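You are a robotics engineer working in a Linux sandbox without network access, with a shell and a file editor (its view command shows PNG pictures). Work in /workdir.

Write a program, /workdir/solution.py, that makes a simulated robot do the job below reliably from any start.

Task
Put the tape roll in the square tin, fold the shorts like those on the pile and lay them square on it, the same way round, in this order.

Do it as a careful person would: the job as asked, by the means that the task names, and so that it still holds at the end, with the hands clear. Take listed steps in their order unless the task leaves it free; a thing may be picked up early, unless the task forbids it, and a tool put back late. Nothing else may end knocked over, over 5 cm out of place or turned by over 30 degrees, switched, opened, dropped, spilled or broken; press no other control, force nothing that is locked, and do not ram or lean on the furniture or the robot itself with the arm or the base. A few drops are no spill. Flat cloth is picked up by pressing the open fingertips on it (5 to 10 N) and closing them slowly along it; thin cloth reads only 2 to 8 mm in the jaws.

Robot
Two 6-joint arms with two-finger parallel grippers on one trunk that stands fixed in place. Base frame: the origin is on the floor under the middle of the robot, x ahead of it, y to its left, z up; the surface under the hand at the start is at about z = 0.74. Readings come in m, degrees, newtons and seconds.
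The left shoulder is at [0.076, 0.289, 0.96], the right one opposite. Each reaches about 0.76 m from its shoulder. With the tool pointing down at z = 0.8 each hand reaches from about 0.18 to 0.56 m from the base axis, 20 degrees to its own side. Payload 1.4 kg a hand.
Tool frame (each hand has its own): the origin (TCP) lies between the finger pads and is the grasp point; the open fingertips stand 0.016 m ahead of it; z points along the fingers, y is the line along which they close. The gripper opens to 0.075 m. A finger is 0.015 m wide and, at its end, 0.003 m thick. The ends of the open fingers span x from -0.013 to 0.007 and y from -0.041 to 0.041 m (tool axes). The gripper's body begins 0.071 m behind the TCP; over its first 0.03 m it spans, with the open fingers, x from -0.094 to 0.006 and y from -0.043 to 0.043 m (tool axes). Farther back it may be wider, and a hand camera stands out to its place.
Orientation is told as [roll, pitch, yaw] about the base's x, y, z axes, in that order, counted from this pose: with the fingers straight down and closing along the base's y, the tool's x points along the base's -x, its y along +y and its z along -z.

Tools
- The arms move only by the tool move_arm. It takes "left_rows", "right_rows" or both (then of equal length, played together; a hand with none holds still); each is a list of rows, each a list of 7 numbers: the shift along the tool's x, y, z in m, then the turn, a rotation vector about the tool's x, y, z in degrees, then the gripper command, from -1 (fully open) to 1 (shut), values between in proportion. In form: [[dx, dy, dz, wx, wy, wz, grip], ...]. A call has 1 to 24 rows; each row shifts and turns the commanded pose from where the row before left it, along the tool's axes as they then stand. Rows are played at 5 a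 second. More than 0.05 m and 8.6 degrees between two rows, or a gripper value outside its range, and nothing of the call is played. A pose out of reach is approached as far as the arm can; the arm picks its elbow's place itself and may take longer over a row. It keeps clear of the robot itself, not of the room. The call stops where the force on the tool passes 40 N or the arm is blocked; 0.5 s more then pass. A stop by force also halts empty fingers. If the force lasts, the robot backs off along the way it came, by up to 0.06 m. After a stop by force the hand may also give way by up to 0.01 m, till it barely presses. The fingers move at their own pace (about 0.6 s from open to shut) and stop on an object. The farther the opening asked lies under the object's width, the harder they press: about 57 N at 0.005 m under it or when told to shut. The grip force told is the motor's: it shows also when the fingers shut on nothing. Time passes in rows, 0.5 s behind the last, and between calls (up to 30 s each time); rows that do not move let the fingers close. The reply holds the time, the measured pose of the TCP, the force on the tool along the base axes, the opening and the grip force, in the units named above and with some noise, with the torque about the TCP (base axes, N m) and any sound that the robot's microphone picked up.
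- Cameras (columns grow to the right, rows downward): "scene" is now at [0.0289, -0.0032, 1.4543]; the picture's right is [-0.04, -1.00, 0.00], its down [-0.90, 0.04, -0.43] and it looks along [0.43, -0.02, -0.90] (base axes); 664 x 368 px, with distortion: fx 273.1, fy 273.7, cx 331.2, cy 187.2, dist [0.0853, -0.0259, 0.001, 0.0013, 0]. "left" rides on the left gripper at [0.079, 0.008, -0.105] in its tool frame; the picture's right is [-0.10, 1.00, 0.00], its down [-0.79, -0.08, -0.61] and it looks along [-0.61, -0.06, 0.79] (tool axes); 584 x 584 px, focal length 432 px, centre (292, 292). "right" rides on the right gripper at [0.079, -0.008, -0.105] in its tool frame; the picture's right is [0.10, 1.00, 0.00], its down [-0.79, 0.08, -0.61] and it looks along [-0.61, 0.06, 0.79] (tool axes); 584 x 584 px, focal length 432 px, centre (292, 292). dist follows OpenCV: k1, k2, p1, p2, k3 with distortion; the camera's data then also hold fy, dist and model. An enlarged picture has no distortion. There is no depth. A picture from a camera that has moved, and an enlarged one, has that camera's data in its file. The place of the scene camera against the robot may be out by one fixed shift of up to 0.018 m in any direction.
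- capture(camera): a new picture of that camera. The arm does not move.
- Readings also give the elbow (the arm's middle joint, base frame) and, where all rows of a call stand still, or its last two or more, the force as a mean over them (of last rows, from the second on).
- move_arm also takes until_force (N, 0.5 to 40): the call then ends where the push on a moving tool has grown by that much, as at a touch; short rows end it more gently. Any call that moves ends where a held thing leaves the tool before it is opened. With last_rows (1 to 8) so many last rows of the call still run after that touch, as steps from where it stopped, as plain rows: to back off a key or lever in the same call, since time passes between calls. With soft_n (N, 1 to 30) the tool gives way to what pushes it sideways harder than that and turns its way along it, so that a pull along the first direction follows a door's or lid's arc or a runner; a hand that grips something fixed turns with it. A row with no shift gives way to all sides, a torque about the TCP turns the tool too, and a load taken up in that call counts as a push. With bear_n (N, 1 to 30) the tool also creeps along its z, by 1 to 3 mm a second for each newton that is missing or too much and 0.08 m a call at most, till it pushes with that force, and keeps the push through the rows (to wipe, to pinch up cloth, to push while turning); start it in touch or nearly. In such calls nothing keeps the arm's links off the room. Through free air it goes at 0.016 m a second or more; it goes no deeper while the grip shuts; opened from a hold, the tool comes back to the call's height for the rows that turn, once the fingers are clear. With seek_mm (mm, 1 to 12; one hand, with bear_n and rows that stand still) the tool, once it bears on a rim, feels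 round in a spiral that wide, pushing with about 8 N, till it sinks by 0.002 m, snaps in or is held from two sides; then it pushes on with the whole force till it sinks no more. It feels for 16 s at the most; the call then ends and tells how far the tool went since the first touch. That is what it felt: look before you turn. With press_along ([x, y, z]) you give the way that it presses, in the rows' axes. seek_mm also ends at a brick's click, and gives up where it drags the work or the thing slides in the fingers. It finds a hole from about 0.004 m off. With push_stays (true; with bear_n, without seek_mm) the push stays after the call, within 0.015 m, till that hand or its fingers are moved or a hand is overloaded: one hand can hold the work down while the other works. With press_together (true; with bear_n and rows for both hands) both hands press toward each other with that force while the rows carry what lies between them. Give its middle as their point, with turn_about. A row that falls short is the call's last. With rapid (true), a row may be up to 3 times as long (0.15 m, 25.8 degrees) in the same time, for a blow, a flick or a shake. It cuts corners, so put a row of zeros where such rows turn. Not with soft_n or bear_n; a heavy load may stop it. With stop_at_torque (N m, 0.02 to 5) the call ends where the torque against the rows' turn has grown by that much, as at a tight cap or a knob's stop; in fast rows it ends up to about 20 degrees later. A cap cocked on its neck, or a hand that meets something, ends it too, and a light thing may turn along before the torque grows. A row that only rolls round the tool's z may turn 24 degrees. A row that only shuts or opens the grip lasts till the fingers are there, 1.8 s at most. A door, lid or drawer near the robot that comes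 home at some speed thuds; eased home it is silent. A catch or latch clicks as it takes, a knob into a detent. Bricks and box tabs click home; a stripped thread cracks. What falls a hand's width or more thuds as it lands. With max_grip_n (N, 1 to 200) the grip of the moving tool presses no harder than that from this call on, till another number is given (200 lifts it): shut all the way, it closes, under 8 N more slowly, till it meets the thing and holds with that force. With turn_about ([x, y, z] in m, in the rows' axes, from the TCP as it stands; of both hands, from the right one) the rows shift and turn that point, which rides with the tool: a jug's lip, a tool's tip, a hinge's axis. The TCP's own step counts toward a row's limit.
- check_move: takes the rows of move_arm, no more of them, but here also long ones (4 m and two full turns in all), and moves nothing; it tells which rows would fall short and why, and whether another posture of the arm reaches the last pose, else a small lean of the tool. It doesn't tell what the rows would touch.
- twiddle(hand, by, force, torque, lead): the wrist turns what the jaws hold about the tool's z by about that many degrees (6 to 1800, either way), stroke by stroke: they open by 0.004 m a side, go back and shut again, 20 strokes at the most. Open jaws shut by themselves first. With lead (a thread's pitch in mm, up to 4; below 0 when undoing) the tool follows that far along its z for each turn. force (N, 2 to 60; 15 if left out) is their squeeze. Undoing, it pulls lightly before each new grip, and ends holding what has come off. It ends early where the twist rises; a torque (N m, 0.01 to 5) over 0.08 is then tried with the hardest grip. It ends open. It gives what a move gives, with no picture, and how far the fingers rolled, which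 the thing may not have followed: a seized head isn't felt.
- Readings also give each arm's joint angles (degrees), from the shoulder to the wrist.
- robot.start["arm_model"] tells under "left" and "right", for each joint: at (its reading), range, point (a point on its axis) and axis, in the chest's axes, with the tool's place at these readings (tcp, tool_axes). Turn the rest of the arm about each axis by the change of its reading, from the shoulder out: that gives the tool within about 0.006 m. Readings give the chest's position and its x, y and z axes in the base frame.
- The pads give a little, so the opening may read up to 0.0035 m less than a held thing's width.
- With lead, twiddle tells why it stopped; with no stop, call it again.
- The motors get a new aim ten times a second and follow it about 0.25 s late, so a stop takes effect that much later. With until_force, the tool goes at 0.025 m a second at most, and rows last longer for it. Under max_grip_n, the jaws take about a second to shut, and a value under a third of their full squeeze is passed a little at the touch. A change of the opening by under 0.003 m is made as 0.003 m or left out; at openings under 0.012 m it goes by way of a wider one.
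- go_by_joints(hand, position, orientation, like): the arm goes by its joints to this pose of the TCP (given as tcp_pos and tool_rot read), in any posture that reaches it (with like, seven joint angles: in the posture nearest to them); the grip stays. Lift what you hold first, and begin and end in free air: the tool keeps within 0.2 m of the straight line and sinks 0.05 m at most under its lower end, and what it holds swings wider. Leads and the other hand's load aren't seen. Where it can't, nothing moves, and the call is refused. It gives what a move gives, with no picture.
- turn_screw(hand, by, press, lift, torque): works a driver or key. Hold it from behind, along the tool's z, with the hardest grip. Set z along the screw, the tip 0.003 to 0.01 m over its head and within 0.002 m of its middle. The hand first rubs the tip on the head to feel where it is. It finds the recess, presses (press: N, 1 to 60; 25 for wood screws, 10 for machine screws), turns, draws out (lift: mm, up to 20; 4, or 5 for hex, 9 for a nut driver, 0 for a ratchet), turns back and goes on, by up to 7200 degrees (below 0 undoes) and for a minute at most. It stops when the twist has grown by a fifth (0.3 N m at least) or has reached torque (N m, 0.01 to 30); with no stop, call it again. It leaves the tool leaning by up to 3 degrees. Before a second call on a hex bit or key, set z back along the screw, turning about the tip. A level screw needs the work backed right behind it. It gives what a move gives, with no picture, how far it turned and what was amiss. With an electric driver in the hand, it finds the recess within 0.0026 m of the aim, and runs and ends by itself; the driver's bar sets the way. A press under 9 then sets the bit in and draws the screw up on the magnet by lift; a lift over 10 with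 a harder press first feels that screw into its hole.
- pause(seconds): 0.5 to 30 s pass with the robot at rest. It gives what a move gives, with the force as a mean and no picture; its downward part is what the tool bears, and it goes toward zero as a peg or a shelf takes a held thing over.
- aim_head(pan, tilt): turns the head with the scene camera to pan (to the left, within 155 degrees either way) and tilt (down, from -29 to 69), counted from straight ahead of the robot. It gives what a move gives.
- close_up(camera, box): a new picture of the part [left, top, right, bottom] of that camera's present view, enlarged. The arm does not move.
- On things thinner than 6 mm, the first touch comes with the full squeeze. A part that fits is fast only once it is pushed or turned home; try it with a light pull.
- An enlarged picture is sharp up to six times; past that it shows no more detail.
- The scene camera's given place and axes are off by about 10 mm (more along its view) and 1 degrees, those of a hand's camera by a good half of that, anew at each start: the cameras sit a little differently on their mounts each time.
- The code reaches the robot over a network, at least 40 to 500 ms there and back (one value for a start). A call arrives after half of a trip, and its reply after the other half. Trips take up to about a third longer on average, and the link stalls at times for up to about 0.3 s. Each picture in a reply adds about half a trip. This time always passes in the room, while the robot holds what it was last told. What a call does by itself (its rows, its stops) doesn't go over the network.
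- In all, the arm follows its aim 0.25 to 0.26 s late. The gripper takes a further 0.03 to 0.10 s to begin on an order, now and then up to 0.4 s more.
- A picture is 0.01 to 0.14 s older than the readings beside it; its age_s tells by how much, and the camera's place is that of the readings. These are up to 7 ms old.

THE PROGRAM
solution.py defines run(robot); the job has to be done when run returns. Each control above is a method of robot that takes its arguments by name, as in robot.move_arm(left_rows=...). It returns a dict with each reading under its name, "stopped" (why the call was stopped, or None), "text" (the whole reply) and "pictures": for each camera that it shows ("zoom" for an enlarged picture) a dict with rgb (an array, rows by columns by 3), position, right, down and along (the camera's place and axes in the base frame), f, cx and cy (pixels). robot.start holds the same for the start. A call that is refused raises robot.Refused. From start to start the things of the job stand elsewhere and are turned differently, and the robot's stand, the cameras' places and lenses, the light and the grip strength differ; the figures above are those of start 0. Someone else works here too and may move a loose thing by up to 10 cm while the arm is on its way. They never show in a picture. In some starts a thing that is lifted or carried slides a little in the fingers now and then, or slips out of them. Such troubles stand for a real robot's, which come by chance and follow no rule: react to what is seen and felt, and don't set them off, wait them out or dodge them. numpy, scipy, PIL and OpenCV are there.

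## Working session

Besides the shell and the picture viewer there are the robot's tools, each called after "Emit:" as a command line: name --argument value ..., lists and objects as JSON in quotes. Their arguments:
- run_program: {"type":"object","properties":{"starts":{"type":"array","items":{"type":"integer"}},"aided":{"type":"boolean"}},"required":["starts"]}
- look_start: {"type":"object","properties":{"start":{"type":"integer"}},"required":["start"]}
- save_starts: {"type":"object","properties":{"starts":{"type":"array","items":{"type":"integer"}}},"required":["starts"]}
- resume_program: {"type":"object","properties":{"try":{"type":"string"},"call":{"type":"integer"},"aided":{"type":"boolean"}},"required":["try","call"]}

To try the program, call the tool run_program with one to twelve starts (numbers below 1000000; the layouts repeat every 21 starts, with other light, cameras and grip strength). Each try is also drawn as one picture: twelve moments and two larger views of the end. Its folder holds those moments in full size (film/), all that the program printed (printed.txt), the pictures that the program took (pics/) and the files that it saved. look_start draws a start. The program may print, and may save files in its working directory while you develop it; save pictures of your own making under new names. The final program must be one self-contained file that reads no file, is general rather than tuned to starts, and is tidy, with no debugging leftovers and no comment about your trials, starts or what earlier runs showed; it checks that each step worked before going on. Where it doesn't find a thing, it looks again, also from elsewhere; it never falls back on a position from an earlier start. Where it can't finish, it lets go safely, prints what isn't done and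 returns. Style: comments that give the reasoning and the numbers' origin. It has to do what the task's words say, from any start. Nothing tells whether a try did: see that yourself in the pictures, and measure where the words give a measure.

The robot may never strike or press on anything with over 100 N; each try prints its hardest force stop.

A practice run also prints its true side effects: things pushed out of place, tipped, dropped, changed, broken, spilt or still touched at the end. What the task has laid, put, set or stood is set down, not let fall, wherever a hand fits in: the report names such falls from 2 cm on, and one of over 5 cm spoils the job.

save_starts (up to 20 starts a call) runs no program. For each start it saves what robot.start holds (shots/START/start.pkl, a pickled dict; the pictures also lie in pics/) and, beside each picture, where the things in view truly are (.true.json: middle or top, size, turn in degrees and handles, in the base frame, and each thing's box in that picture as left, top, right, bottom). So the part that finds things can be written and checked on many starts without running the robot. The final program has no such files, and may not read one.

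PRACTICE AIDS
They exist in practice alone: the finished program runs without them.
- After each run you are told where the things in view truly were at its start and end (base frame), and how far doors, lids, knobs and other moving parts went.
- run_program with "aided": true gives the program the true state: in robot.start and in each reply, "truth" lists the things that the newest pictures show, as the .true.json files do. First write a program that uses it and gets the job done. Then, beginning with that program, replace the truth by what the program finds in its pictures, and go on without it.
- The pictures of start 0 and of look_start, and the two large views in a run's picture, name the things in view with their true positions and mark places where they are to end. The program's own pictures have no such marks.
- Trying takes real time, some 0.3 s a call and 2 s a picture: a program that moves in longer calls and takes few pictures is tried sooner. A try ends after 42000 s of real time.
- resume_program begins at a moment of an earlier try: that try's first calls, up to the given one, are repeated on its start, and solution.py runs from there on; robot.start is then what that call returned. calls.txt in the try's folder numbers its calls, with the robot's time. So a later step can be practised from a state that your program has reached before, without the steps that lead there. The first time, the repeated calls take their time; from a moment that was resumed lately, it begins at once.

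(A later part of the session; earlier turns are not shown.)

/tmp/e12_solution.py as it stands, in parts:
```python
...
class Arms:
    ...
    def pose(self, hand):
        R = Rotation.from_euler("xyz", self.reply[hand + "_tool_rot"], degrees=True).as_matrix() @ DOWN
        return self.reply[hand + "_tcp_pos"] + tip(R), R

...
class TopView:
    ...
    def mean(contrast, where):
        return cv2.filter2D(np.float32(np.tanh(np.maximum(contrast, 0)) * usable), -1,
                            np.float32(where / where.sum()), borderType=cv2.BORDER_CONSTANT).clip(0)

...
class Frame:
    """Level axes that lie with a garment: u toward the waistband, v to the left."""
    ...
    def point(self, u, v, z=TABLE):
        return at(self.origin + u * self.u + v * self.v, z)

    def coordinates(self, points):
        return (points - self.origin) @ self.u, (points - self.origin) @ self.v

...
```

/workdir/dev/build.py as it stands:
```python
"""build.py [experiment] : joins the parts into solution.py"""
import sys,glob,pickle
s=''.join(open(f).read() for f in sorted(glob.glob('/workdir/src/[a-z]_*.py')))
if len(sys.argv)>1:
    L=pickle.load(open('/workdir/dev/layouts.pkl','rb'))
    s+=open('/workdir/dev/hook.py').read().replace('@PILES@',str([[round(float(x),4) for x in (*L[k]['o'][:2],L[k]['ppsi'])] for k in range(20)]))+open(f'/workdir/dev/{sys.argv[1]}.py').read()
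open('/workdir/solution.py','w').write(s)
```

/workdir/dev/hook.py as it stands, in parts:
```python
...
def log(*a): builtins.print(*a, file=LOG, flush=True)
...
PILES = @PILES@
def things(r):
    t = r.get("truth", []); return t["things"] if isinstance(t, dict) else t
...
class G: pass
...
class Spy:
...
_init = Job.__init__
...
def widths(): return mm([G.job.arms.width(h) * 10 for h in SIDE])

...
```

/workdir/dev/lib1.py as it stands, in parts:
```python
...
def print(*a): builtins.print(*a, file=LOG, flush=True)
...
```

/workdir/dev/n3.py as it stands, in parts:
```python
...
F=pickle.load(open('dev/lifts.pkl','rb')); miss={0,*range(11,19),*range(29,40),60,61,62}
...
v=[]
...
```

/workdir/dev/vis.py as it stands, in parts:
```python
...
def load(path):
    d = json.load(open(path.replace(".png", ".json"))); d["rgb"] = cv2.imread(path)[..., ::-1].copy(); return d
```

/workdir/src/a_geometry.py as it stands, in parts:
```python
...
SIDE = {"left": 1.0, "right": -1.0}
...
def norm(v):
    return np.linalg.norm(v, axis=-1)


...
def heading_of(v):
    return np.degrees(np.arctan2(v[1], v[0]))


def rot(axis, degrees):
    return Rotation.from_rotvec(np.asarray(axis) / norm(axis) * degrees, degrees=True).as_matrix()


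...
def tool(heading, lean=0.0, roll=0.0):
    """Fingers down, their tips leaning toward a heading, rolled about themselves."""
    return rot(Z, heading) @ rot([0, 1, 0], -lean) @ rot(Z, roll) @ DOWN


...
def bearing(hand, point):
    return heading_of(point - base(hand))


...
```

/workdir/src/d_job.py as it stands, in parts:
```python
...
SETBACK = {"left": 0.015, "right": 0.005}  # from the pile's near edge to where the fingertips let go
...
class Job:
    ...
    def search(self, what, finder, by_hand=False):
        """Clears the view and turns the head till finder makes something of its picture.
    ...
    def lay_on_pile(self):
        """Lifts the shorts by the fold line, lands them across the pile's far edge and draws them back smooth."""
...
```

```bash
cd /workdir; cat > dev/hem3.py <<'EOF'
import numpy as np
R=np.load('dev/hem.npy'); over=R[:,6]-R[:,4]; w=R[:,2]; hem=R[:,7]; N=R[:,8]; old=np.clip(-0.6*w,-1.4,0.6)
np.set_printoptions(precision=1,suppress=True,linewidth=170)
def show(name,t):
    H=hem+0.7*(t-old); n=N+0.9*(t-old)
    print(name,'| hem',round(H.mean(),2),round(H.std(),2),np.sort(H)[[0,1,2,3,-3,-2,-1]],'N',round(n.mean(),2),np.sort(n)[[0,1,2,-4,-3,-2,-1]],'t',round(t.mean(),2),np.sort(t)[[0,1,2,-3,-2,-1]])
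show('old',old)
for g in (0.6,0.8,1.0):
  for o in (0.5,0.8,1.0):
    for k in (0.3,0.5,1): show((g,o,k),np.clip(-g*(np.maximum(w,k*w)+o-over),-1.2,1.2))
EOF
python dev/hem3.py
```

```text
old | hem -30.56 1.21 [-33.4 -33.  -32.7 -32.3 -28.8 -28.4 -28.4] N -0.32 [-2.6 -2.4 -2.1  1.3  1.6  2.2  2.4] t 0.05 [-1.4 -1.4 -1.1  0.6  0.6  0.6]
(0.6, 0.5, 0.3) | hem -30.52 0.88 [-32.8 -32.  -31.9 -31.6 -29.  -28.8 -28.8] N -0.27 [-2.7 -2.3 -2.3  1.3  2.3  2.9  3.8] t 0.11 [-1.2 -0.9 -0.7  1.   1.2  1.2]
(0.6, 0.5, 0.5) | hem -30.48 0.9 [-32.8 -32.  -31.9 -31.6 -29.  -28.8 -28.7] N -0.21 [-2.6 -2.2 -2.1  1.3  2.3  3.   3.8] t 0.17 [-1.2 -0.9 -0.7  1.2  1.2  1.2]
(0.6, 0.5, 1) | hem -30.38 0.97 [-32.8 -32.  -31.9 -31.6 -28.9 -28.8 -28.5] N -0.1 [-2.4 -2.1 -1.9  1.3  2.3  3.   3.8] t 0.3 [-1.2 -0.9 -0.7  1.2  1.2  1.2]
(0.6, 0.8, 0.3) | hem -30.64 0.88 [-32.9 -32.1 -32.  -31.7 -29.1 -28.9 -28.9] N -0.43 [-2.9 -2.4 -2.4  1.1  2.2  2.8  3.6] t -0.06 [-1.2 -1.1 -0.9  0.8  1.   1.1]
(0.6, 0.8, 0.5) | hem -30.59 0.91 [-32.9 -32.1 -32.  -31.7 -29.1 -28.9 -28.8] N -0.36 [-2.8 -2.3 -2.3  1.2  2.2  2.8  3.6] t 0.01 [-1.2 -1.1 -0.9  1.   1.2  1.2]
(0.6, 0.8, 1) | hem -30.49 0.98 [-32.9 -32.1 -32.  -31.7 -29.1 -28.9 -28.6] N -0.23 [-2.6 -2.1 -2.   1.3  2.2  2.8  3.6] t 0.16 [-1.2 -1.1 -0.9  1.2  1.2  1.2]
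(0.6, 1.0, 0.3) | hem -30.72 0.88 [-33.  -32.2 -32.1 -31.8 -29.2 -29.  -29. ] N -0.53 [-3.  -2.5 -2.5  1.1  2.1  2.7  3.5] t -0.18 [-1.2 -1.2 -1.   0.7  0.9  1. ]
(0.6, 1.0, 0.5) | hem -30.67 0.91 [-33.  -32.2 -32.1 -31.8 -29.2 -29.  -28.9] N -0.46 [-2.9 -2.4 -2.4  1.1  2.1  2.7  3.5] t -0.1 [-1.2 -1.2 -1.   0.9  1.1  1.2]
(0.6, 1.0, 1) | hem -30.56 0.98 [-33.  -32.2 -32.1 -31.8 -29.1 -29.  -28.7] N -0.32 [-2.7 -2.1 -2.1  1.3  2.1  2.7  3.5] t 0.05 [-1.2 -1.2 -1.   1.2  1.2  1.2]
(0.8, 0.5, 0.3) | hem -30.5 0.86 [-32.6 -32.  -31.7 -31.7 -29.2 -28.9 -28.8] N -0.25 [-2.7 -2.4 -2.2  1.3  2.3  3.2  3.8] t 0.13 [-1.2 -1.2 -1.   1.2  1.2  1.2]
(0.8, 0.5, 0.5) | hem -30.45 0.9 [-32.6 -32.  -31.7 -31.7 -29.2 -28.9 -28.7] N -0.18 [-2.6 -2.2 -2.1  1.3  2.3  3.2  3.8] t 0.21 [-1.2 -1.2 -1.   1.2  1.2  1.2]
(0.8, 0.5, 1) | hem -30.36 0.96 [-32.6 -32.  -31.7 -31.7 -28.9 -28.8 -28.4] N -0.07 [-2.3 -2.1 -1.9  1.3  2.3  3.2  3.8] t 0.34 [-1.2 -1.2 -1.   1.2  1.2  1.2]
(0.8, 0.8, 0.3) | hem -30.65 0.85 [-32.8 -32.2 -31.9 -31.8 -29.3 -29.1 -29. ] N -0.44 [-2.9 -2.6 -2.4  1.3  2.   3.   3.6] t -0.07 [-1.2 -1.2 -1.2  1.1  1.2  1.2]
(0.8, 0.8, 0.5) | hem -30.59 0.89 [-32.8 -32.2 -31.9 -31.8 -29.3 -29.1 -28.8] N -0.37 [-2.8 -2.4 -2.1  1.3  2.   3.   3.6] t 0.01 [-1.2 -1.2 -1.2  1.2  1.2  1.2]
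(0.8, 0.8, 1) | hem -30.48 0.97 [-32.8 -32.2 -31.9 -31.8 -29.1 -29.  -28.5] N -0.22 [-2.5 -2.1 -2.1  1.3  2.   3.1  3.6] t 0.16 [-1.2 -1.2 -1.2  1.2  1.2  1.2]
(0.8, 1.0, 0.3) | hem -30.74 0.85 [-32.9 -32.3 -32.  -32.  -29.3 -29.2 -29.1] N -0.56 [-3.  -2.7 -2.5  1.3  1.9  2.8  3.4] t -0.21 [-1.2 -1.2 -1.2  0.9  1.2  1.2]
(0.8, 1.0, 0.5) | hem -30.68 0.89 [-32.9 -32.3 -32.  -32.  -29.3 -29.2 -28.9] N -0.48 [-2.9 -2.6 -2.3  1.3  1.9  2.9  3.4] t -0.12 [-1.2 -1.2 -1.2  1.1  1.2  1.2]
(0.8, 1.0, 1) | hem -30.56 0.98 [-32.9 -32.3 -32.  -32.  -29.1 -29.1 -28.7] N -0.33 [-2.7 -2.2 -2.1  1.3  1.9  2.9  3.4] t 0.05 [-1.2 -1.2 -1.2  1.2  1.2  1.2]
(1.0, 0.5, 0.3) | hem -30.49 0.84 [-32.5 -32.  -31.8 -31.6 -29.2 -29.  -28.8] N -0.24 [-2.7 -2.5 -2.2  1.5  2.2  3.2  3.8] t 0.15 [-1.2 -1.2 -1.2  1.2  1.2  1.2]
(1.0, 0.5, 0.5) | hem -30.44 0.88 [-32.5 -32.  -31.8 -31.6 -29.1 -29.  -28.6] N -0.17 [-2.5 -2.3 -2.1  1.5  2.2  3.2  3.8] t 0.23 [-1.2 -1.2 -1.2  1.2  1.2  1.2]
(1.0, 0.5, 1) | hem -30.34 0.96 [-32.5 -32.  -31.8 -31.6 -29.  -28.6 -28.3] N -0.04 [-2.2 -2.1 -1.8  1.5  2.2  3.2  3.8] t 0.36 [-1.2 -1.2 -1.2  1.2  1.2  1.2]
(1.0, 0.8, 0.3) | hem -30.65 0.84 [-32.7 -32.2 -32.  -31.8 -29.3 -29.2 -29. ] N -0.44 [-2.9 -2.8 -2.4  1.3  1.9  3.2  3.5] t -0.08 [-1.2 -1.2 -1.2  1.2  1.2  1.2]
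(1.0, 0.8, 0.5) | hem -30.59 0.89 [-32.7 -32.2 -32.  -31.8 -29.2 -29.2 -28.8] N -0.36 [-2.8 -2.6 -2.3  1.3  1.9  3.2  3.5] t 0.01 [-1.2 -1.2 -1.2  1.2  1.2  1.2]
(1.0, 0.8, 1) | hem -30.47 0.97 [-32.7 -32.2 -32.  -31.8 -29.1 -28.8 -28.5] N -0.21 [-2.4 -2.1 -2.1  1.3  1.9  3.2  3.5] t 0.17 [-1.2 -1.2 -1.2  1.2  1.2  1.2]
(1.0, 1.0, 0.3) | hem -30.75 0.85 [-32.8 -32.3 -32.1 -31.9 -29.3 -29.2 -29.1] N -0.57 [-3.1 -2.9 -2.6  1.3  1.7  3.   3.4] t -0.23 [-1.2 -1.2 -1.2  1.2  1.2  1.2]
(1.0, 1.0, 0.5) | hem -30.69 0.9 [-32.8 -32.3 -32.1 -31.9 -29.3 -29.2 -29. ] N -0.49 [-3.  -2.7 -2.5  1.3  1.7  3.   3.4] t -0.13 [-1.2 -1.2 -1.2  1.2  1.2  1.2]
(1.0, 1.0, 1) | hem -30.56 0.99 [-32.8 -32.3 -32.1 -31.9 -29.1 -29.  -28.6] N -0.32 [-2.6 -2.3 -2.1  1.3  1.7  3.1  3.4] t 0.05 [-1.2 -1.2 -1.2  1.2  1.2  1.2]
```

```bash
cd /workdir; ls -t dev | head; cat dev/e19.py; for d in runs/079* runs/080* runs/081*; do cat $d/printed.txt | cut -c1-200; done
```

```text
hem3.py
hem2.py
hem.npy
hem.py
e19.py
ends.txt
t7.py
dry11.py
dry12.py
drylib.py
def run(robot):
    J = Job.__new__(Job); J.robot = Spy(robot); J.arms = A = Arms(J.robot); G.job = J; G.robot = robot
    K = int(np.argmin([norm(A.pose("left")[0][:2] - np.array(q[:2]) - (rot(Z, q[2]) @ [0.065, -0.03, 0])[:2]) + abs(heading_of(A.pose("left")[0] - A.pose("right")[0]) - 87 - q[2]) * 0.003 for q in PILES]))
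    x, y, a = PILES[K]; pile = Frame(None, np.array([x, y, 0]), a)
    def show(tag):
        for t in things(robot.capture(camera="scene")):
            if t["name"] == "blue work shorts":
                C = np.array(t["own_corners"] + [t["neck"], A.pose("left")[0], A.pose("right")[0]]); u, v = 100 * np.array(pile.coordinates(C))
                print(f"{tag} hands {v[5]:.1f} {v[6]:.1f} N {v[4]:.1f} HL {v[0]:.1f} HR {v[1]:.1f} width {v[4]-min(v[:2]):.1f}")
    show(f"L{K}")
    for s in (0.03, -0.03, -0.03, 0.03):
        A.shift(SIDE, s * pile.v - 0.005 * pile.u, step=0.01, cloth=True); show(s)
L14 hands -3.6 -26.1 N 0.0 HL -31.0 HR -32.6 width 32.6
0.03 hands -1.1 -23.7 N 2.4 HL -29.9 HR -31.0 width 33.4
-0.03 hands -3.4 -25.9 N 1.9 HL -30.5 HR -31.6 width 33.5
-0.03 hands -6.5 -28.9 N -0.7 HL -32.3 HR -34.0 width 33.3
0.03 hands -4.1 -26.7 N -0.4 HL -32.5 HR -33.8 width 33.4
L0 hands -3.1 -24.4 N 3.1 HL -30.6 HR -31.9 width 35.0
0.03 hands -0.2 -21.5 N 5.0 HL -30.2 HR -30.4 width 35.4
-0.03 hands -2.3 -23.6 N 4.9 HL -30.5 HR -30.6 width 35.6
-0.03 hands -5.4 -26.6 N 3.3 HL -31.7 HR -32.6 width 35.9
0.03 hands -3.1 -24.4 N 3.5 HL -31.5 HR -32.4 width 35.9
L15 hands -1.8 -24.3 N 0.7 HL -26.4 HR -27.3 width 28.0
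0.03 hands 0.8 -21.8 N 3.2 HL -24.7 HR -25.2 width 28.3
-0.03 hands -1.7 -24.2 N 2.6 HL -24.7 HR -26.0 width 28.6
-0.03 hands -4.7 -27.1 N 0.1 HL -25.5 HR -28.2 width 28.3
0.03 hands -2.2 -24.8 N 0.3 HL -26.6 HR -28.2 width 28.6
```

```bash
cd /workdir; cat > dev/e20.py <<'EOF'
def run(robot):
    J = Job.__new__(Job); _init(J, Spy(robot)); A = J.arms; G.job = J; G.robot = robot
    K = int(np.argmin([norm(A.pose("left")[0][:2] - np.array(q[:2]) - (rot(Z, q[2]) @ [0.065, -0.03, 0])[:2]) + abs(heading_of(A.pose("left")[0] - A.pose("right")[0]) - 87 - q[2]) * 0.003 for q in PILES]))
    x, y, a = PILES[K]; pile = Frame(None, np.array([x, y, 0]), a)
    def show(tag):
        for t in things(robot.capture(camera="scene")):
            if t["name"] == "blue work shorts":
                C = np.array(t["own_corners"] + [t["neck"], A.pose("left")[0], A.pose("right")[0]]); u, v = 100 * np.array(pile.coordinates(C))
                print(f"{tag} " + " ".join(f"{n}({p:.1f},{q:.1f})" for n, p, q in zip("HL HR WR WL N l r".split(), u, v)), f"width {v[4]-min(v[:2]):.1f}", widths())
    show(f"L{K}")
    ends = {}
    for h in SIDE:
        end = pile.point(SETBACK[h], pile.coordinates(A.pose(h)[0])[1] - 0.003 * SIDE[h], A.pose(h)[0][2] - 0.026)
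        least = int(np.clip(SIDE[h] * (pile.heading - bearing(h, end)) - 14, 26, 38))
        ends[h] = end, tool(pile.heading - SIDE[h] * 90, least)
    J.misread = {h: (np.zeros(3), np.zeros(3)) for h in SIDE}
    Job.take_up = lambda s: (pile, ends)
    count = []
    class Done(Exception): pass
    def halt(s, p):
        show("again"); count.append(0)
        if len(count) == 3: raise Done
    Job.waist_offset = halt
    try: J.lay_on_pile()
    except Done: pass
EOF
python dev/build.py e20; for s in 308 309 310 315; do echo $s $(grep -n capture runs/078_start$s/calls.txt | tail -6 | head -1); done
```

```text
308 77:77 123.8 s capture
309 75:75 127.5 s capture
310 95:95 155.0 s capture
315 82:82 121.9 s capture
```

Emit:
resume_program --try "078_start308" --call 76 --aided true

```text
start 308: the program ran to its end; ended at 159 s after 23 calls; force stops 0; side effects: ws shorts is still touched; picture: runs/082_start308/film.png
truly, at the start (base frame, m): tape roll middle [0.359, -0.195, 0.749], turned -101.0 degrees; tin top [0.397, -0.326, 0.744], turned -90.0 degrees; blue work shorts middle [0.52, 0.234, 0.743], its own corners (two of the hem, then the upper outer ends) [[0.282, 0.551, 0.747], [0.282, -0.083, 0.746], [0.762, 0.036, 0.747], [0.761, 0.429, 0.751]], the middle of its top edge [0.762, 0.234, 0.742], 100% lying open; square tin middle [0.397, -0.326, 0.755], turned -90.0 degrees; folded work shorts middle [0.636, -0.265, 0.764], turned -80.0 degrees; folded work shorts middle [0.633, -0.272, 0.748], turned -82.0 degrees
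truly, at the end (base frame, m): tape roll middle [0.398, -0.333, 0.753], turned -108.0 degrees; tin top [0.397, -0.326, 0.744], turned -90.0 degrees; blue work shorts middle [0.661, -0.248, 0.785], its own corners (two of the hem, then the upper outer ends) [[0.736, -0.407, 0.747], [0.76, -0.424, 0.745], [0.806, -0.283, 0.746], [0.796, -0.268, 0.788]], the middle of its top edge [0.777, -0.093, 0.774], 31% lying open; folded work shorts middle [0.636, -0.265, 0.764], turned -79.0 degrees; folded work shorts middle [0.633, -0.272, 0.748], turned -82.0 degrees; square tin middle [0.397, -0.326, 0.755], turned -90.0 degrees
L14 HL(20.6,-31.0) HR(22.8,-32.6) WR(29.9,-19.1) WL(28.8,-17.5) N(29.7,0.0) l(5.4,-3.6) r(5.7,-26.1) width 32.6 (66,62)
again HL(20.3,-31.5) HR(22.3,-33.2) WR(29.5,-20.1) WL(28.8,-18.4) N(30.2,-0.9) l(6.2,-3.5) r(5.4,-26.2) width 32.3 (62,62)
again HL(20.4,-31.4) HR(22.4,-33.2) WR(29.5,-20.1) WL(28.8,-18.4) N(30.3,-0.9) l(6.2,-3.5) r(5.4,-26.3) width 32.3 (62,59)
again HL(20.5,-31.1) HR(22.5,-33.2) WR(29.6,-20.2) WL(28.9,-18.5) N(30.2,-1.0) l(6.3,-3.4) r(5.4,-26.3) width 32.2 (62,59)
```

Emit:
resume_program --try "078_start315" --call 81 --aided true

```text
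start 315: the program ran to its end; ended at 154 s after 23 calls; force stops 0; side effects: ws shorts is still touched; picture: runs/083_start315/film.png
truly, at the start (base frame, m): tape roll middle [0.384, -0.188, 0.749], turned -75.0 degrees; tin top [0.383, -0.368, 0.744], turned -93.0 degrees; blue work shorts middle [0.534, 0.186, 0.743], its own corners (two of the hem, then the upper outer ends) [[0.312, 0.514, 0.747], [0.281, -0.119, 0.746], [0.765, -0.025, 0.747], [0.784, 0.368, 0.751]], the middle of its top edge [0.776, 0.174, 0.742], 100% lying open; square tin middle [0.383, -0.368, 0.755], turned -93.0 degrees; folded work shorts middle [0.675, -0.322, 0.764], turned -88.0 degrees; folded work shorts middle [0.669, -0.332, 0.748], turned -90.0 degrees
truly, at the end (base frame, m): tape roll middle [0.385, -0.371, 0.753], turned -139.0 degrees; tin top [0.383, -0.368, 0.744], turned -93.0 degrees; blue work shorts middle [0.656, -0.306, 0.791], its own corners (two of the hem, then the upper outer ends) [[0.685, -0.482, 0.761], [0.714, -0.498, 0.764], [0.817, -0.338, 0.775], [0.801, -0.338, 0.79]], the middle of its top edge [0.788, -0.149, 0.786], 27% lying open; folded work shorts middle [0.675, -0.322, 0.764], turned -88.0 degrees; folded work shorts middle [0.669, -0.332, 0.748], turned -90.0 degrees; square tin middle [0.383, -0.368, 0.755], turned -93.0 degrees
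L0 HL(17.8,-30.6) HR(20.2,-31.9) WR(29.7,-16.0) WL(28.3,-15.4) N(27.1,3.1) l(5.5,-3.1) r(6.1,-24.4) width 35.0 (68,56)
again HL(15.3,-31.0) HR(18.1,-31.9) WR(28.6,-16.6) WL(26.7,-16.2) N(26.1,2.5) l(5.2,-3.0) r(4.5,-24.7) width 34.5 (66,54)
again HL(13.9,-30.9) HR(16.6,-32.4) WR(27.0,-16.2) WL(25.2,-16.3) N(24.2,2.7) l(5.2,-3.1) r(4.5,-24.6) width 35.1 (66,54)
again HL(13.2,-30.8) HR(16.0,-32.6) WR(27.1,-17.1) WL(25.5,-17.0) N(25.0,2.0) l(5.3,-2.9) r(4.4,-24.6) width 34.5 (65,54)
```

Emit:
resume_program --try "078_start309" --call 74 --aided true

```text
start 309: the program ran to its end; ended at 161 s after 23 calls; force stops 0; side effects: ws shorts is still touched; picture: runs/084_start309/film.png
truly, at the start (base frame, m): tape roll middle [0.337, -0.26, 0.749], turned 36.0 degrees; tin top [0.278, -0.398, 0.744], turned -103.0 degrees; blue work shorts middle [0.525, 0.119, 0.743], its own corners (two of the hem, then the upper outer ends) [[0.366, 0.482, 0.747], [0.221, -0.136, 0.746], [0.715, -0.129, 0.747], [0.804, 0.254, 0.751]], the middle of its top edge [0.761, 0.064, 0.742], 100% lying open; square tin middle [0.278, -0.398, 0.755], turned -103.0 degrees; folded work shorts middle [0.564, -0.389, 0.764], turned -85.0 degrees; folded work shorts middle [0.557, -0.39, 0.748], turned -88.0 degrees
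truly, at the end (base frame, m): tape roll middle [0.277, -0.399, 0.753], turned -32.0 degrees; tin top [0.278, -0.398, 0.744], turned -103.0 degrees; blue work shorts middle [0.583, -0.358, 0.788], its own corners (two of the hem, then the upper outer ends) [[0.668, -0.479, 0.766], [0.683, -0.505, 0.757], [0.736, -0.403, 0.748], [0.723, -0.399, 0.783]], the middle of its top edge [0.71, -0.219, 0.789], 29% lying open; folded work shorts middle [0.564, -0.389, 0.764], turned -85.0 degrees; folded work shorts middle [0.557, -0.39, 0.748], turned -88.0 degrees; square tin middle [0.278, -0.398, 0.755], turned -103.0 degrees
L15 HL(22.8,-26.4) HR(24.6,-27.3) WR(30.1,-17.7) WL(29.1,-17.4) N(29.9,0.7) l(6.7,-1.8) r(5.7,-24.3) width 28.0 (67,56)
again HL(22.6,-25.8) HR(24.5,-27.7) WR(30.1,-17.4) WL(28.9,-17.0) N(29.2,1.1) l(6.3,-1.7) r(5.7,-24.5) width 28.8 (66,56)
again HL(22.7,-25.4) HR(24.4,-27.7) WR(30.0,-17.4) WL(28.8,-16.8) N(29.0,1.3) l(6.3,-1.5) r(5.5,-24.4) width 28.9 (64,55)
again HL(22.7,-24.4) HR(24.0,-27.1) WR(30.1,-17.4) WL(28.8,-16.9) N(29.0,1.2) l(6.3,-1.6) r(5.7,-24.4) width 28.3 (55,55)
```

```bash
cd /workdir; python dev/build.py; cat > dev/w3.py <<'EOF'
import glob,re,numpy as np
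rows=[];names=[]
for f in sorted(glob.glob('runs/*/log.txt')):
    t=open(f).read(); d={}
    for tag in ('folded','up','mid','end'):
        m=re.findall(rf'^{tag} (HL.*)$',t,re.M)
        if m: d[tag]=np.array([eval(x) for x in re.findall(r'[A-Z](\([^)]*\))',m[-1])]); d['n'+tag]=len(m); d['w'+tag]=eval(m[-1].split(' w ')[-1]) if ' w ' in m[-1] else (0,0)
    if all(k in d for k in ('folded','up','mid','end')): rows.append(d); names.append(f.split('/')[1])
from collections import Counter; print(Counter(n[:3] for n in names))
g=lambda k:np.array([r[k] for r in rows]); F,U,M,E=g('folded'),g('up'),g('mid'),g('end')
W=E[:,4,1]-E[:,:2,1].mean(1)
ok=(g('nup')==1)&(g('nmid')==1)&(abs(W-30)<6)&(abs(E[:,0,1]-E[:,1,1])<4)
print(ok.sum(),W[ok].mean(),W[ok].std())
def fit(y,X,lab):
    X=np.c_[np.ones(ok.sum()),X[ok]]; c=np.linalg.lstsq(X,y[ok],rcond=None)[0]; print(lab,np.round(c,2).tolist(),round(y[ok].std(),2),'->',round(np.std(X@c-y[ok])*np.sqrt(len(X)/(len(X)-len(c))),2))
fit(W,U[:,:,:2].reshape(len(U),-1),'up all')
fit(W,F[:,[0,3,4],:].reshape(len(U),-1),'folded')
fit(W,U[:,4,1]-U[:,:2,1].mean(1),'up width')
fit(W,np.c_[U[:,4,1]-U[:,:2,1].mean(1),U[:,:2,0].mean(1),U[:,2:4,0].mean(1)-U[:,4,0]],'up 3')
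fit(W,M[:,4,1]-M[:,:2,1].mean(1),'mid width')
fit(W,g('wup'),'jaws'); fit(W,g('wmid'),'jaws mid')
EOF
python dev/w3.py
```

```text
Counter({'029': 12, '034': 12, '037': 12, '031': 11, '030': 10, '035': 8, '077': 8, '036': 6, '059': 6, '060': 6, '043': 4, '067': 4, '040': 2})
75 29.927999999999997 1.565763711420085
up all [-40.43, -0.74, -0.63, 0.36, -0.08, 1.61, -1.43, 0.03, 0.15, -1.1, 0.52] 1.57 -> 1.48
folded [19.22, 0.58, -0.36, 0.75, -0.37, -0.04, -0.79, 0.3, 1.26, 0.98] 1.57 -> 1.51
up width [17.7, 0.41] 1.57 -> 1.53
up 3 [18.76, 0.38, -0.09, 0.16] 1.57 -> 1.55
mid width [4.36, 0.88] 1.57 -> 0.48
jaws [29.68, -0.0, 0.01] 1.57 -> 1.59
jaws mid [29.38, -0.01, 0.02] 1.57 -> 1.58
```

```bash
cd /workdir; for f in w1 w2 var pin tw2; do echo "## $f"; head -c 900 dev/$f.py; echo; done; cat runs/077_start302/log.txt | cut -c1-200
```

```text
## w1
exec(open('/workdir/dev/u1.py').read())
sys.argv=['','033']
from thr import R as RR
PILES=eval(re.search(r'\nPILES = (.*)',open('solution.py').read()).group(1))
def seam(pic,pile):
    U,V=np.meshgrid(np.arange(0.08,0.34,0.001),np.arange(-0.16,-0.03,0.002),indexing='ij')
    best=[]
    b=np.log(np.float32(pic['rgb'][...,2])+10)
    for sl in np.arange(-0.3,0.31,0.05):
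        P=pile.point(0,0,PILE_TOP+0.016)+(U+sl*(V+0.095))[...,None]*pile.u+V[...,None]*pile.v
        im=map_coordinates(b,np.moveaxis(project(pic,P),-1,0)[::-1],order=1)
        im=cv2.GaussianBlur(im,(0,0),2,sigmaY=1)
        d=cv2.morphologyEx(im,cv2.MORPH_BLACKHAT,np.ones((15,1)))
        best.append(np.median(cv2.dilate(d,np.ones((5,1))),axis=1))
        if abs(sl)<1e-6: keep=im
    return np.max(best,0),keep
if __name__=='__main__':
  rng=np.random.default_rng(0); Q=[r for r in RR if r['s']!=195]; w=lambda r:(r['N'][
## w2
exec(open('/workdir/dev/u1.py').read())
sys.argv=['','033']
from thr import R as RR
T={}; P={}
for r in RR:
    if r['s']==195: continue
    d=f'runs/033_start{r["s"]}/pics/'
    z=sorted(glob.glob(d+'*zoom.png'))[1:][r['n']]
    if d not in P: P[d]=pile_frame(min(cloths(load(sorted(glob.glob(d+'*scene.png'))[-1]),*PILED),key=lambda c:c.area))
    pile=P[d]; pic=load(z); B=blue(pic["rgb"])
    along, across = pile.coordinates(pile.cloth.outline); out=[]
    for m in (0.0,0.004):
        beyond = along[abs(across + WAIST / 2) < 0.04].max() + m
        line = np.arange(-0.17, 0.17, CELL)
        pixels = project(pic, [pile.point(beyond, v - WAIST / 2, PILE_TOP) for v in line])
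        cloth = line[map_coordinates(B, pixels.T[::-1], order=0) > 0]; out.append(len(cloth)*CELL/WAIST)
    T.setdefault(round((r['N'][0]+r['WR'][0])/2),[]).append(out)
for k in sorted(T): a=np.array(T[k]); print(k,
## var
import glob,sys,re
for d in sorted(glob.glob(f'runs/{sys.argv[1]}_start*')):
    log=open(d+'/log.txt').read(); print('==',d[-3:],'L'+log.split()[1],'notch',re.findall(r'notch ([-\d]+)',log))
    def c(m): 
        v={n:(float(x),float(y)) for n,x,y in re.findall(r'(\w+)\(([-\d.]+),([-\d.]+)',m)}
        return 'H(%.0f/%.0f,%.1f/%.1f) W(%.1f/%.1f, c %.1f)'%(v['HL'][0],v['HR'][0],v['HL'][1],v['HR'][1],v['N'][0],v['WR'][0],(v['N'][1]+v['WR'][1])/2+9.5)
    for b in log.split('variant')[1:]:
        m=re.search(r'\nmid (.*?) top',b); g=lambda p:' '.join(re.findall(p,b)[:1])
        print(' ',b.split('\n')[0],'|',g(r'rapid (.*)'),'|',g(r'waist (.*)'),m and c(m.group(1)))
    m=re.search(r'\nend (.*?) top',log); print('  end',m and c(m.group(1)))

## pin
import re,glob,sys
rows=[]
for run in sys.argv[1:]:
  for d in sorted(glob.glob(f'runs/{run}_start*')):
    n={'l':0,'r':0}; seen=False
    for l in open(d+'/log.txt'):
        if ' r w=' in l: seen=True
        if 'pinch' in l and seen:
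            for h,w,dd,r,F in re.findall(r'([lr]) w=([\d.]+) d=\((.*?)\) r=\[(.*?)\] F=\[(.*?)\]',l):
                n[h]+=1; F=[int(x) for x in F.split()]; rows.append((h,n[h],int(dd.split(',')[0]),d.split('start')[1],float(w),F[2],F[4],F[0]))
last=None
for r in sorted(rows):
    if r[:2]!=last: print('\n',*r[:2],end=': '); last=r[:2]
    print(f"[{r[3]} d{r[2]} w{r[4]} F{r[5]} T{r[6]} fx{r[7]}]",end=' ')

## tw2
exec(open('/workdir/dev/u1.py').read())
import pickle
L=pickle.load(open('dev/layouts.pkl','rb'))
tops={}
for r in ('034','035','036','037','040','043','059'):
    for d in glob.glob(f'runs/{r}_start*'):
        t=open(d+'/log.txt').read(); m=re.findall(r'\nend .* top ([\d.]+)',t)
        if m: tops.setdefault(int(t.split()[1]),[]).append(round(1000*float(m[0]))-800)
for k in range(20):
    t=[t for t in json.load(open(f'shots/{k}/pics/000_scene.true.json'))['things'] if t['name']=='blue work shorts'][0]; C=np.array(t['own_corners'])
    hem=at((C[0]+C[1])/2,0); hd=heading_of((C[2]+C[3])/2-hem); shorts=Frame(None,hem+0.47*axes(hd)[0],hd)
    pile=Frame(None,at(L[k]['o'],0),L[k]['ppsi']); out=[]
    for h,v in (('left',-0.04),('right',-0.253)):
        p, shut = shorts.point(-SEAT[h] - OPEN / 2, v), shorts.point(-SEAT[h], v)
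        end = pile.point(SETBACK[h], 0.012 + v, PILE_TOP)
      
pile 8 0.5863 0.0316 12.8404
  mount -6 [-0.8 -0.4  0.3] {'l': '(-9,-2,5)', 'r': '(2,-2,2)'}
  pick True (397,-48,750) 0.0486
  place (497,-240,751) 0.0486 43.4
  withdraw 50
    locate (3,8,-2)
  sight l(-2,-10,-1)(1,-0,-4)
    locate (6,14,1)
    locate (6,14,1)
  sight l(-5,-14,2)(-0,-0,-3)
  pinch l w=5.7 d=(2,1,2) r=[0 0 0]
folded HL(0.7,-29.9,2.0) HR(0.2,-31.8,0.2) WR(47.8,-19.5,0.6) WL(47.5,-17.0,1.5) N(47.5,0.2,0.8) top 0.768 0.51 w (749,749)
    locate (-7,13,6)
    locate (0,26,-2)
    locate (-7,13,5)
    locate (-0,31,-5)
  sight l(5,-13,-13)(4,1,-2) r(2,-31,15)(2,-0,-0)
    locate (2,1,-2)
    locate (-7,12,-7)
  sight l(-3,-1,-2)(1,-1,-4) r(4,-13,-0)(3,2,-2)
  pinch l w=6.5 d=(5,-2,-0) r=[-4  6  1] r w=4.6 d=(8,10,-5) r=[  2   9 -13]
notch 19.1049731745428
up HL(5.4,-29.7,2.0) HR(3.0,-31.0,0.8) WR(45.5,-19.6,0.6) WL(45.0,-17.0,1.8) N(45.0,0.1,0.9) top 0.82 0.44 w (65,46)
  lifted (65,46)
    rapid 6 2.1
landed (139,-64) (61,46)
  waist -22
mid HL(21.1,-30.4,2.4) HR(24.4,-30.1,2.1) WR(29.3,-22.8,0.7) WL(29.1,-21.1,3.2) N(32.0,-3.8,2.2) top 0.826 0.29 w (61,42)
    re (10,8,-0)
at l (78,-20,39)
    re (-1,-2,-0)
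at r (55,-236,35)
    re (-1,3,-1)
at l (24,-21,25)
    re (-1,-3,-0)
at r (25,-236,22)
end HL(17.6,-29.8,3.5) HR(20.6,-29.8,4.3) WR(25.6,-22.3,3.7) WL(24.5,-20.4,5.1) N(27.8,-2.8,4.4) top 0.806 0.31 w (749,749)
corners [[1.2, 0.3], [-1.5, -25.6], [20.6, -29.8], [27.8, -2.8], [11.5, -13.6]]
```

```bash
cd /workdir; cat > dev/w4.py <<'EOF'
import glob,re,numpy as np,sys
rows=[]
for f in sorted(glob.glob('runs/*/log.txt')):
    t=open(f).read(); d={'name':f.split('/')[1]}
    if d['name'][:3]<(sys.argv[1] if len(sys.argv)>1 else '034'): continue
    for tag in ('folded','up','mid','end'):
        m=re.findall(rf'^{tag} (HL.*)$',t,re.M)
        if m: d[tag]=np.array([eval(x) for x in re.findall(r'[A-Z](\([^)]*\))',m[-1])]); d['n'+tag]=len(m); d['w'+tag]=eval(m[-1].split(' w ')[-1]) if ' w ' in m[-1] else (0,0)
    if not all(k in d for k in ('folded','up','mid','end')) or d['nup']>1 or d['nmid']>1: continue
    m=re.search(r'pinch l w=([\d.]+) d=(\(.*?\)) r=\[(.*?)\].* r w=([\d.]+) d=(\(.*?\)) r=\[(.*?)\]',t)
    d['dl'],d['dr']=np.array(eval(m[2])),np.array(eval(m[5])); d['rl'],d['rr']=(np.array(m[i].split(),int) for i in (3,6)); d['L']=int(t.split()[1])
    d['atl']=np.array(eval(re.findall(r'^at l (.*)',t,re.M)[-1])) if 'at l' in t else np.zeros(3); d['atr']=np.array(eval(re.findall(r'^at r (.*)',t,re.M)[-1])) if 'at r' in t else np.zeros(3)
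    rows.append(d)
if __name__=='__main__':
  for d in sorted(rows,key=lambda d:d['end'][4,1]-d['end'][:2,1].mean()):
    E=d['end']; F=d['folded']
    print(d['name'].replace('start',''),'L%2d'%d['L'],'W%.1f'%(E[4,1]-E[:2,1].mean()),'N',*E[4],'WRu',E[2,0],'Hu',*E[:2,0],'Hv',*E[:2,1],'| f',F[0,1],F[4,2],'| w',*d['wmid'],'dl',*d['dl'][:2],'dr',*d['dr'][:2],'rl',*d['rl'],'rr',*d['rr'])
EOF
python dev/w4.py
```

```text
037_265 L13 W24.9 N 25.4 0.0 5.5 WRu 26.9 Hu 17.5 21.7 Hv -22.7 -27.1 | f -32.6 2.5 | w 59 44 dl 22 -2 dr 25 2 rl -3 4 0 rr 1 3 0
034_232 L 1 W25.2 N 27.6 -2.6 5.8 WRu 27.0 Hu 19.8 21.1 Hv -28.0 -27.7 | f -31.8 2.6 | w 43 43 dl 14 -2 dr 16 -4 rl -1 5 1 rr 0 5 0
034_180 L12 W26.4 N 27.7 -2.4 3.4 WRu 26.0 Hu 17.3 21.1 Hv -28.0 -29.5 | f -29.4 0.3 | w 44 36 dl 7 -3 dr 7 3 rl -2 7 1 rr 2 8 -1
077_302 L 8 W27.0 N 27.8 -2.8 4.4 WRu 25.6 Hu 17.6 20.6 Hv -29.8 -29.8 | f -29.9 0.8 | w 61 42 dl 5 -2 dr 8 10 rl -4 6 1 rr 2 9 -13
043_271 L19 W27.2 N 27.0 -0.7 4.5 WRu 26.1 Hu 17.5 23.2 Hv -29.5 -26.4 | f -30.3 1.3 | w 59 43 dl 11 -5 dr 6 9 rl -3 6 1 rr 4 8 2
059_258 L 6 W27.4 N 27.0 -0.1 3.7 WRu 28.5 Hu 15.5 20.3 Hv -25.3 -29.6 | f -30.1 0.7 | w 56 44 dl 15 -6 dr -7 -1 rl -4 6 1 rr 0 10 -1
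037_271 L19 W27.6 N 26.2 -0.9 5.1 WRu 26.1 Hu 19.0 22.9 Hv -29.0 -28.0 | f -30.8 1.6 | w 65 43 dl 13 -2 dr 12 4 rl -2 5 1 rr 3 7 1
060_271 L19 W27.9 N 26.6 -1.3 4.8 WRu 25.5 Hu 16.8 22.3 Hv -30.6 -27.8 | f -30.4 1.5 | w 65 40 dl 11 -4 dr 8 8 rl -3 5 1 rr 3 8 1
077_281 L 8 W27.9 N 27.9 -1.7 4.1 WRu 26.2 Hu 17.9 20.5 Hv -29.9 -29.3 | f -30.3 1.2 | w 47 65 dl 13 0 dr 5 10 rl -3 5 1 rr 2 9 -13
067_271 L19 W28.3 N 26.8 -0.3 5.1 WRu 26.6 Hu 18.3 21.4 Hv -29.5 -27.8 | f -30.1 1.9 | w 62 34 dl 11 -5 dr 11 6 rl -3 6 1 rr 3 7 1
043_264 L12 W28.4 N 27.4 -2.1 4.0 WRu 25.6 Hu 16.0 19.4 Hv -30.7 -30.4 | f -30.6 0.9 | w 43 47 dl 9 -3 dr 3 4 rl -3 6 1 rr 2 9 0
059_267 L15 W28.4 N 25.9 -0.6 5.2 WRu 26.6 Hu 18.5 21.6 Hv -28.3 -29.8 | f -31.4 1.7 | w 78 49 dl 16 -7 dr 14 -4 rl -2 6 1 rr 2 5 -1
037_253 L 1 W28.5 N 26.2 -0.1 5.3 WRu 26.9 Hu 18.3 20.3 Hv -29.7 -27.6 | f -31.6 2.1 | w 67 61 dl 19 -5 dr 16 -2 rl -2 5 1 rr 0 5 0
034_198 L 9 W28.6 N 27.2 -1.5 4.4 WRu 26.5 Hu 16.0 19.8 Hv -30.2 -30.0 | f -31.3 0.6 | w 64 46 dl 9 -10 dr 12 0 rl -5 7 0 rr 1 6 0
059_195 L 6 W28.6 N 26.5 -0.1 3.9 WRu 28.2 Hu 18.0 18.8 Hv -27.1 -30.3 | f -30.8 2.1 | w 60 45 dl 10 -3 dr -5 -1 rl -3 7 1 rr 0 9 -1
060_250 L19 W28.6 N 26.9 -0.6 5.1 WRu 26.1 Hu 17.5 20.0 Hv -29.8 -28.6 | f -30.2 1.9 | w 61 50 dl 11 -5 dr 3 7 rl -3 5 1 rr 3 9 1
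067_250 L19 W28.8 N 26.8 -1.4 4.2 WRu 26.1 Hu 17.0 20.8 Hv -30.0 -30.4 | f -30.4 1.5 | w 38 38 dl 13 -2 dr 6 10 rl -3 5 1 rr 3 8 1
077_301 L 7 W28.8 N 25.7 0.5 5.2 WRu 26.1 Hu 18.2 20.1 Hv -28.5 -28.1 | f -30.1 1.9 | w 78 44 dl 18 0 dr 3 5 rl -3 4 1 rr 2 10 -15
037_264 L12 W28.9 N 26.5 -0.5 4.7 WRu 26.5 Hu 16.2 20.0 Hv -28.3 -30.5 | f -32.8 1.6 | w 53 62 dl 17 -3 dr 17 3 rl -2 5 1 rr 1 5 0
077_271 L19 W28.9 N 25.4 -0.7 3.9 WRu 25.1 Hu 14.7 21.0 Hv -30.3 -29.0 | f -30.0 1.0 | w 81 50 dl 18 -2 dr 12 7 rl -2 4 1 rr 3 9 -23
037_257 L 5 W29.0 N 26.3 -0.5 5.6 WRu 28.0 Hu 18.4 20.7 Hv -28.8 -30.1 | f -29.4 1.4 | w 81 67 dl 12 -2 dr 7 -1 rl -1 6 1 rr 0 7 0
034_239 L 8 W29.1 N 24.2 0.3 4.8 WRu 24.3 Hu 14.7 18.7 Hv -29.7 -27.9 | f -30.7 1.0 | w 63 43 dl 14 -1 dr 12 8 rl -3 5 1 rr 2 7 0
077_264 L12 W29.1 N 26.1 -0.8 4.8 WRu 26.2 Hu 16.8 19.1 Hv -28.9 -30.9 | f -32.4 2.0 | w 31 64 dl 16 -4 dr 16 5 rl -2 5 1 rr 1 5 -21
037_258 L 6 W29.1 N 25.1 1.1 3.5 WRu 28.2 Hu 13.8 20.5 Hv -26.2 -29.8 | f -31.9 0.7 | w 44 56 dl 15 -3 dr 10 -2 rl -4 6 1 rr 0 6 -1
034_196 L 7 W29.2 N 26.4 0.8 5.4 WRu 27.2 Hu 16.8 20.6 Hv -29.2 -27.5 | f -30.3 1.7 | w 51 45 dl 7 -3 dr -4 7 rl -4 6 1 rr 2 11 2
034_250 L19 W29.2 N 27.4 -0.0 4.0 WRu 27.4 Hu 17.6 18.7 Hv -28.6 -29.9 | f -30.1 1.1 | w 44 62 dl 10 -3 dr -2 7 rl -3 6 1 rr 3 10 1
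034_189 L 0 W29.5 N 25.1 0.4 3.8 WRu 27.3 Hu 16.9 20.1 Hv -28.7 -29.6 | f -31.9 1.1 | w 68 40 dl 13 -4 dr 3 -3 rl -2 6 1 rr 1 8 -1
034_233 L 2 W29.7 N 26.0 -0.6 5.4 WRu 27.7 Hu 16.2 18.6 Hv -29.5 -31.1 | f -29.6 1.5 | w 66 53 dl 9 -7 dr 5 -2 rl -2 6 1 rr 2 7 0
037_267 L15 W29.7 N 26.1 -0.3 4.8 WRu 26.5 Hu 17.9 21.4 Hv -30.7 -29.4 | f -33.2 1.9 | w 78 42 dl 9 -4 dr 15 -4 rl -1 7 1 rr 2 5 -1
036_241 L10 W29.8 N 26.0 -0.5 5.8 WRu 28.1 Hu 17.9 20.2 Hv -30.7 -29.8 | f -32.1 2.1 | w 66 40 dl 14 -6 dr 16 3 rl -3 5 1 rr 0 4 0
059_279 L 6 W29.8 N 26.7 0.1 5.8 WRu 29.0 Hu 14.5 17.5 Hv -28.5 -30.8 | f -30.8 1.7 | w 53 42 dl 15 -5 dr 1 -4 rl -4 6 1 rr -1 9 -1
035_244 L13 W29.9 N 25.4 0.6 6.2 WRu 28.4 Hu 14.8 18.6 Hv -27.2 -31.3 | f -32.2 2.2 | w 57 65 dl 10 -4 dr 30 3 rl -3 6 0 rr 0 1 0
077_292 L19 W29.9 N 24.9 1.6 5.0 WRu 26.5 Hu 17.5 21.2 Hv -28.4 -28.1 | f -32.6 2.2 | w 55 52 dl 8 -2 dr 15 6 rl -3 6 1 rr 2 7 -15
060_280 L 7 W29.9 N 26.9 0.9 4.9 WRu 26.7 Hu 16.6 19.8 Hv -29.7 -28.3 | f -30.5 1.6 | w 63 35 dl -1 -5 dr -3 12 rl -1 5 0 rr 1 6 1
040_280 L 7 W29.9 N 27.6 0.3 4.8 WRu 28.0 Hu 16.7 20.6 Hv -29.4 -29.8 | f -29.3 1.2 | w 63 31 dl 9 -2 dr -2 6 rl -3 5 1 rr 2 10 2
037_260 L 8 W30.0 N 27.5 0.5 4.9 WRu 27.6 Hu 17.5 19.7 Hv -30.0 -29.0 | f -31.0 1.6 | w 54 50 dl 8 -3 dr 3 9 rl -3 6 1 rr 2 9 1
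060_281 L 8 W30.1 N 26.2 -0.5 5.2 WRu 26.6 Hu 18.0 20.5 Hv -31.0 -30.3 | f -31.8 1.9 | w 65 50 dl 14 -1 dr -1 9 rl -3 4 1 rr 1 9 1
034_195 L 6 W30.2 N 26.2 2.2 5.0 WRu 28.4 Hu 13.8 19.2 Hv -26.8 -29.2 | f -31.5 0.6 | w 68 41 dl 25 -5 dr 6 -2 rl -4 4 1 rr 0 7 -1
034_235 L 4 W30.2 N 26.2 0.1 4.3 WRu 28.0 Hu 18.4 19.3 Hv -28.8 -31.5 | f -31.4 1.4 | w 57 47 dl 16 -5 dr -2 0 rl -2 5 1 rr 0 8 0
077_306 L12 W30.3 N 25.2 0.7 5.6 WRu 27.2 Hu 18.1 19.7 Hv -28.9 -30.4 | f -32.8 2.2 | w 47 68 dl 17 -3 dr 5 1 rl -2 4 1 rr -1 7 -25
034_174 L 6 W30.5 N 25.8 1.6 4.8 WRu 28.8 Hu 13.8 18.7 Hv -27.6 -30.1 | f -32.8 1.1 | w 70 59 dl 19 -3 dr 3 -3 rl -4 4 1 rr -1 8 -1
040_281 L 8 W30.6 N 27.3 0.8 4.4 WRu 28.4 Hu 18.2 22.8 Hv -30.5 -29.0 | f -29.8 1.0 | w 59 37 dl 16 0 dr 0 9 rl -3 4 1 rr 2 9 2
035_247 L16 W30.6 N 25.8 0.0 5.6 WRu 27.5 Hu 17.6 20.0 Hv -30.9 -30.4 | f -32.5 2.5 | w 41 41 dl 19 -4 dr 13 2 rl -2 4 0 rr 1 5 0
060_260 L 8 W30.8 N 26.1 0.3 4.4 WRu 26.7 Hu 16.8 20.7 Hv -31.0 -29.9 | f -31.2 1.4 | w 50 40 dl 14 -3 dr 6 11 rl -4 5 1 rr 2 8 1
034_204 L15 W30.9 N 25.7 0.2 4.5 WRu 27.3 Hu 17.1 18.7 Hv -29.9 -31.5 | f -32.1 1.5 | w 70 59 dl 10 -6 dr 10 -3 rl -2 7 1 rr 2 6 0
067_260 L 8 W31.1 N 27.2 0.5 4.7 WRu 27.7 Hu 16.0 19.0 Hv -31.1 -30.0 | f -30.0 1.3 | w 50 43 dl 11 -3 dr -4 2 rl -4 5 1 rr 1 10 1
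036_242 L11 W31.2 N 25.4 0.7 5.8 WRu 28.8 Hu 17.5 18.8 Hv -30.6 -30.3 | f -30.7 1.6 | w 72 40 dl 20 -4 dr 10 2 rl -3 3 1 rr 0 5 0
035_234 L 3 W31.2 N 27.2 1.0 5.3 WRu 29.2 Hu 15.8 19.0 Hv -30.9 -29.5 | f -32.4 3.1 | w 66 35 dl 9 -7 dr 2 2 rl -4 7 1 rr 1 8 0
059_180 L12 W31.2 N 25.2 1.1 5.3 WRu 27.3 Hu 17.5 19.5 Hv -28.8 -31.4 | f -32.9 2.1 | w 42 65 dl 11 -2 dr 1 0 rl -2 6 1 rr 1 9 0
060_259 L 7 W31.6 N 25.7 1.1 4.8 WRu 26.8 Hu 15.9 19.9 Hv -31.0 -29.9 | f -30.5 1.3 | w 66 47 dl 14 -4 dr 0 7 rl -4 5 1 rr 2 10 1
043_280 L 7 W31.6 N 26.0 0.7 4.9 WRu 26.6 Hu 16.3 19.8 Hv -31.7 -30.2 | f -30.2 1.4 | w 53 39 dl 7 -7 dr 0 9 rl -1 4 1 rr 1 5 1
077_280 L 7 W31.8 N 25.6 1.0 5.0 WRu 26.7 Hu 16.6 19.6 Hv -31.4 -30.1 | f -32.5 2.1 | w 42 43 dl 15 -2 dr 19 7 rl -3 5 2 rr 2 6 -18
067_259 L 7 W31.9 N 27.0 1.1 4.7 WRu 27.9 Hu 14.8 18.6 Hv -30.9 -30.7 | f -29.6 1.3 | w 48 42 dl 12 -5 dr 0 1 rl -4 6 2 rr 1 10 1
059_252 L 0 W32.2 N 26.0 0.5 5.3 WRu 27.5 Hu 15.2 19.3 Hv -32.1 -31.4 | f -32.5 2.2 | w 62 34 dl 8 -1 dr 8 0 rl -1 7 1 rr 1 7 -1
037_252 L 0 W32.4 N 25.7 0.6 5.1 WRu 27.2 Hu 14.7 18.7 Hv -32.3 -31.3 | f -32.4 1.7 | w 40 62 dl 18 -3 dr 7 0 rl -2 5 1 rr 1 7 -1
037_259 L 7 W32.4 N 25.1 1.4 4.9 WRu 27.0 Hu 16.3 18.2 Hv -31.2 -30.9 | f -31.4 1.5 | w 74 64 dl 20 -2 dr 12 8 rl -4 3 1 rr 2 7 1
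037_268 L16 W32.4 N 25.3 0.4 4.2 WRu 26.6 Hu 15.9 20.0 Hv -32.9 -31.2 | f -32.1 1.3 | w 56 68 dl 19 -4 dr 11 0 rl -2 4 0 rr 2 5 0
043_281 L 8 W32.6 N 26.1 1.9 4.8 WRu 27.9 Hu 17.7 21.1 Hv -31.0 -30.4 | f -30.5 1.5 | w 65 37 dl 18 -4 dr -5 11 rl -1 2 1 rr 0 4 0
037_270 L18 W33.0 N 22.9 0.5 5.5 WRu 26.1 Hu 17.0 18.0 Hv -32.4 -32.5 | f -33.2 3.8 | w 43 76 dl 16 -2 dr 11 -1 rl -2 5 1 rr 0 6 -1
```

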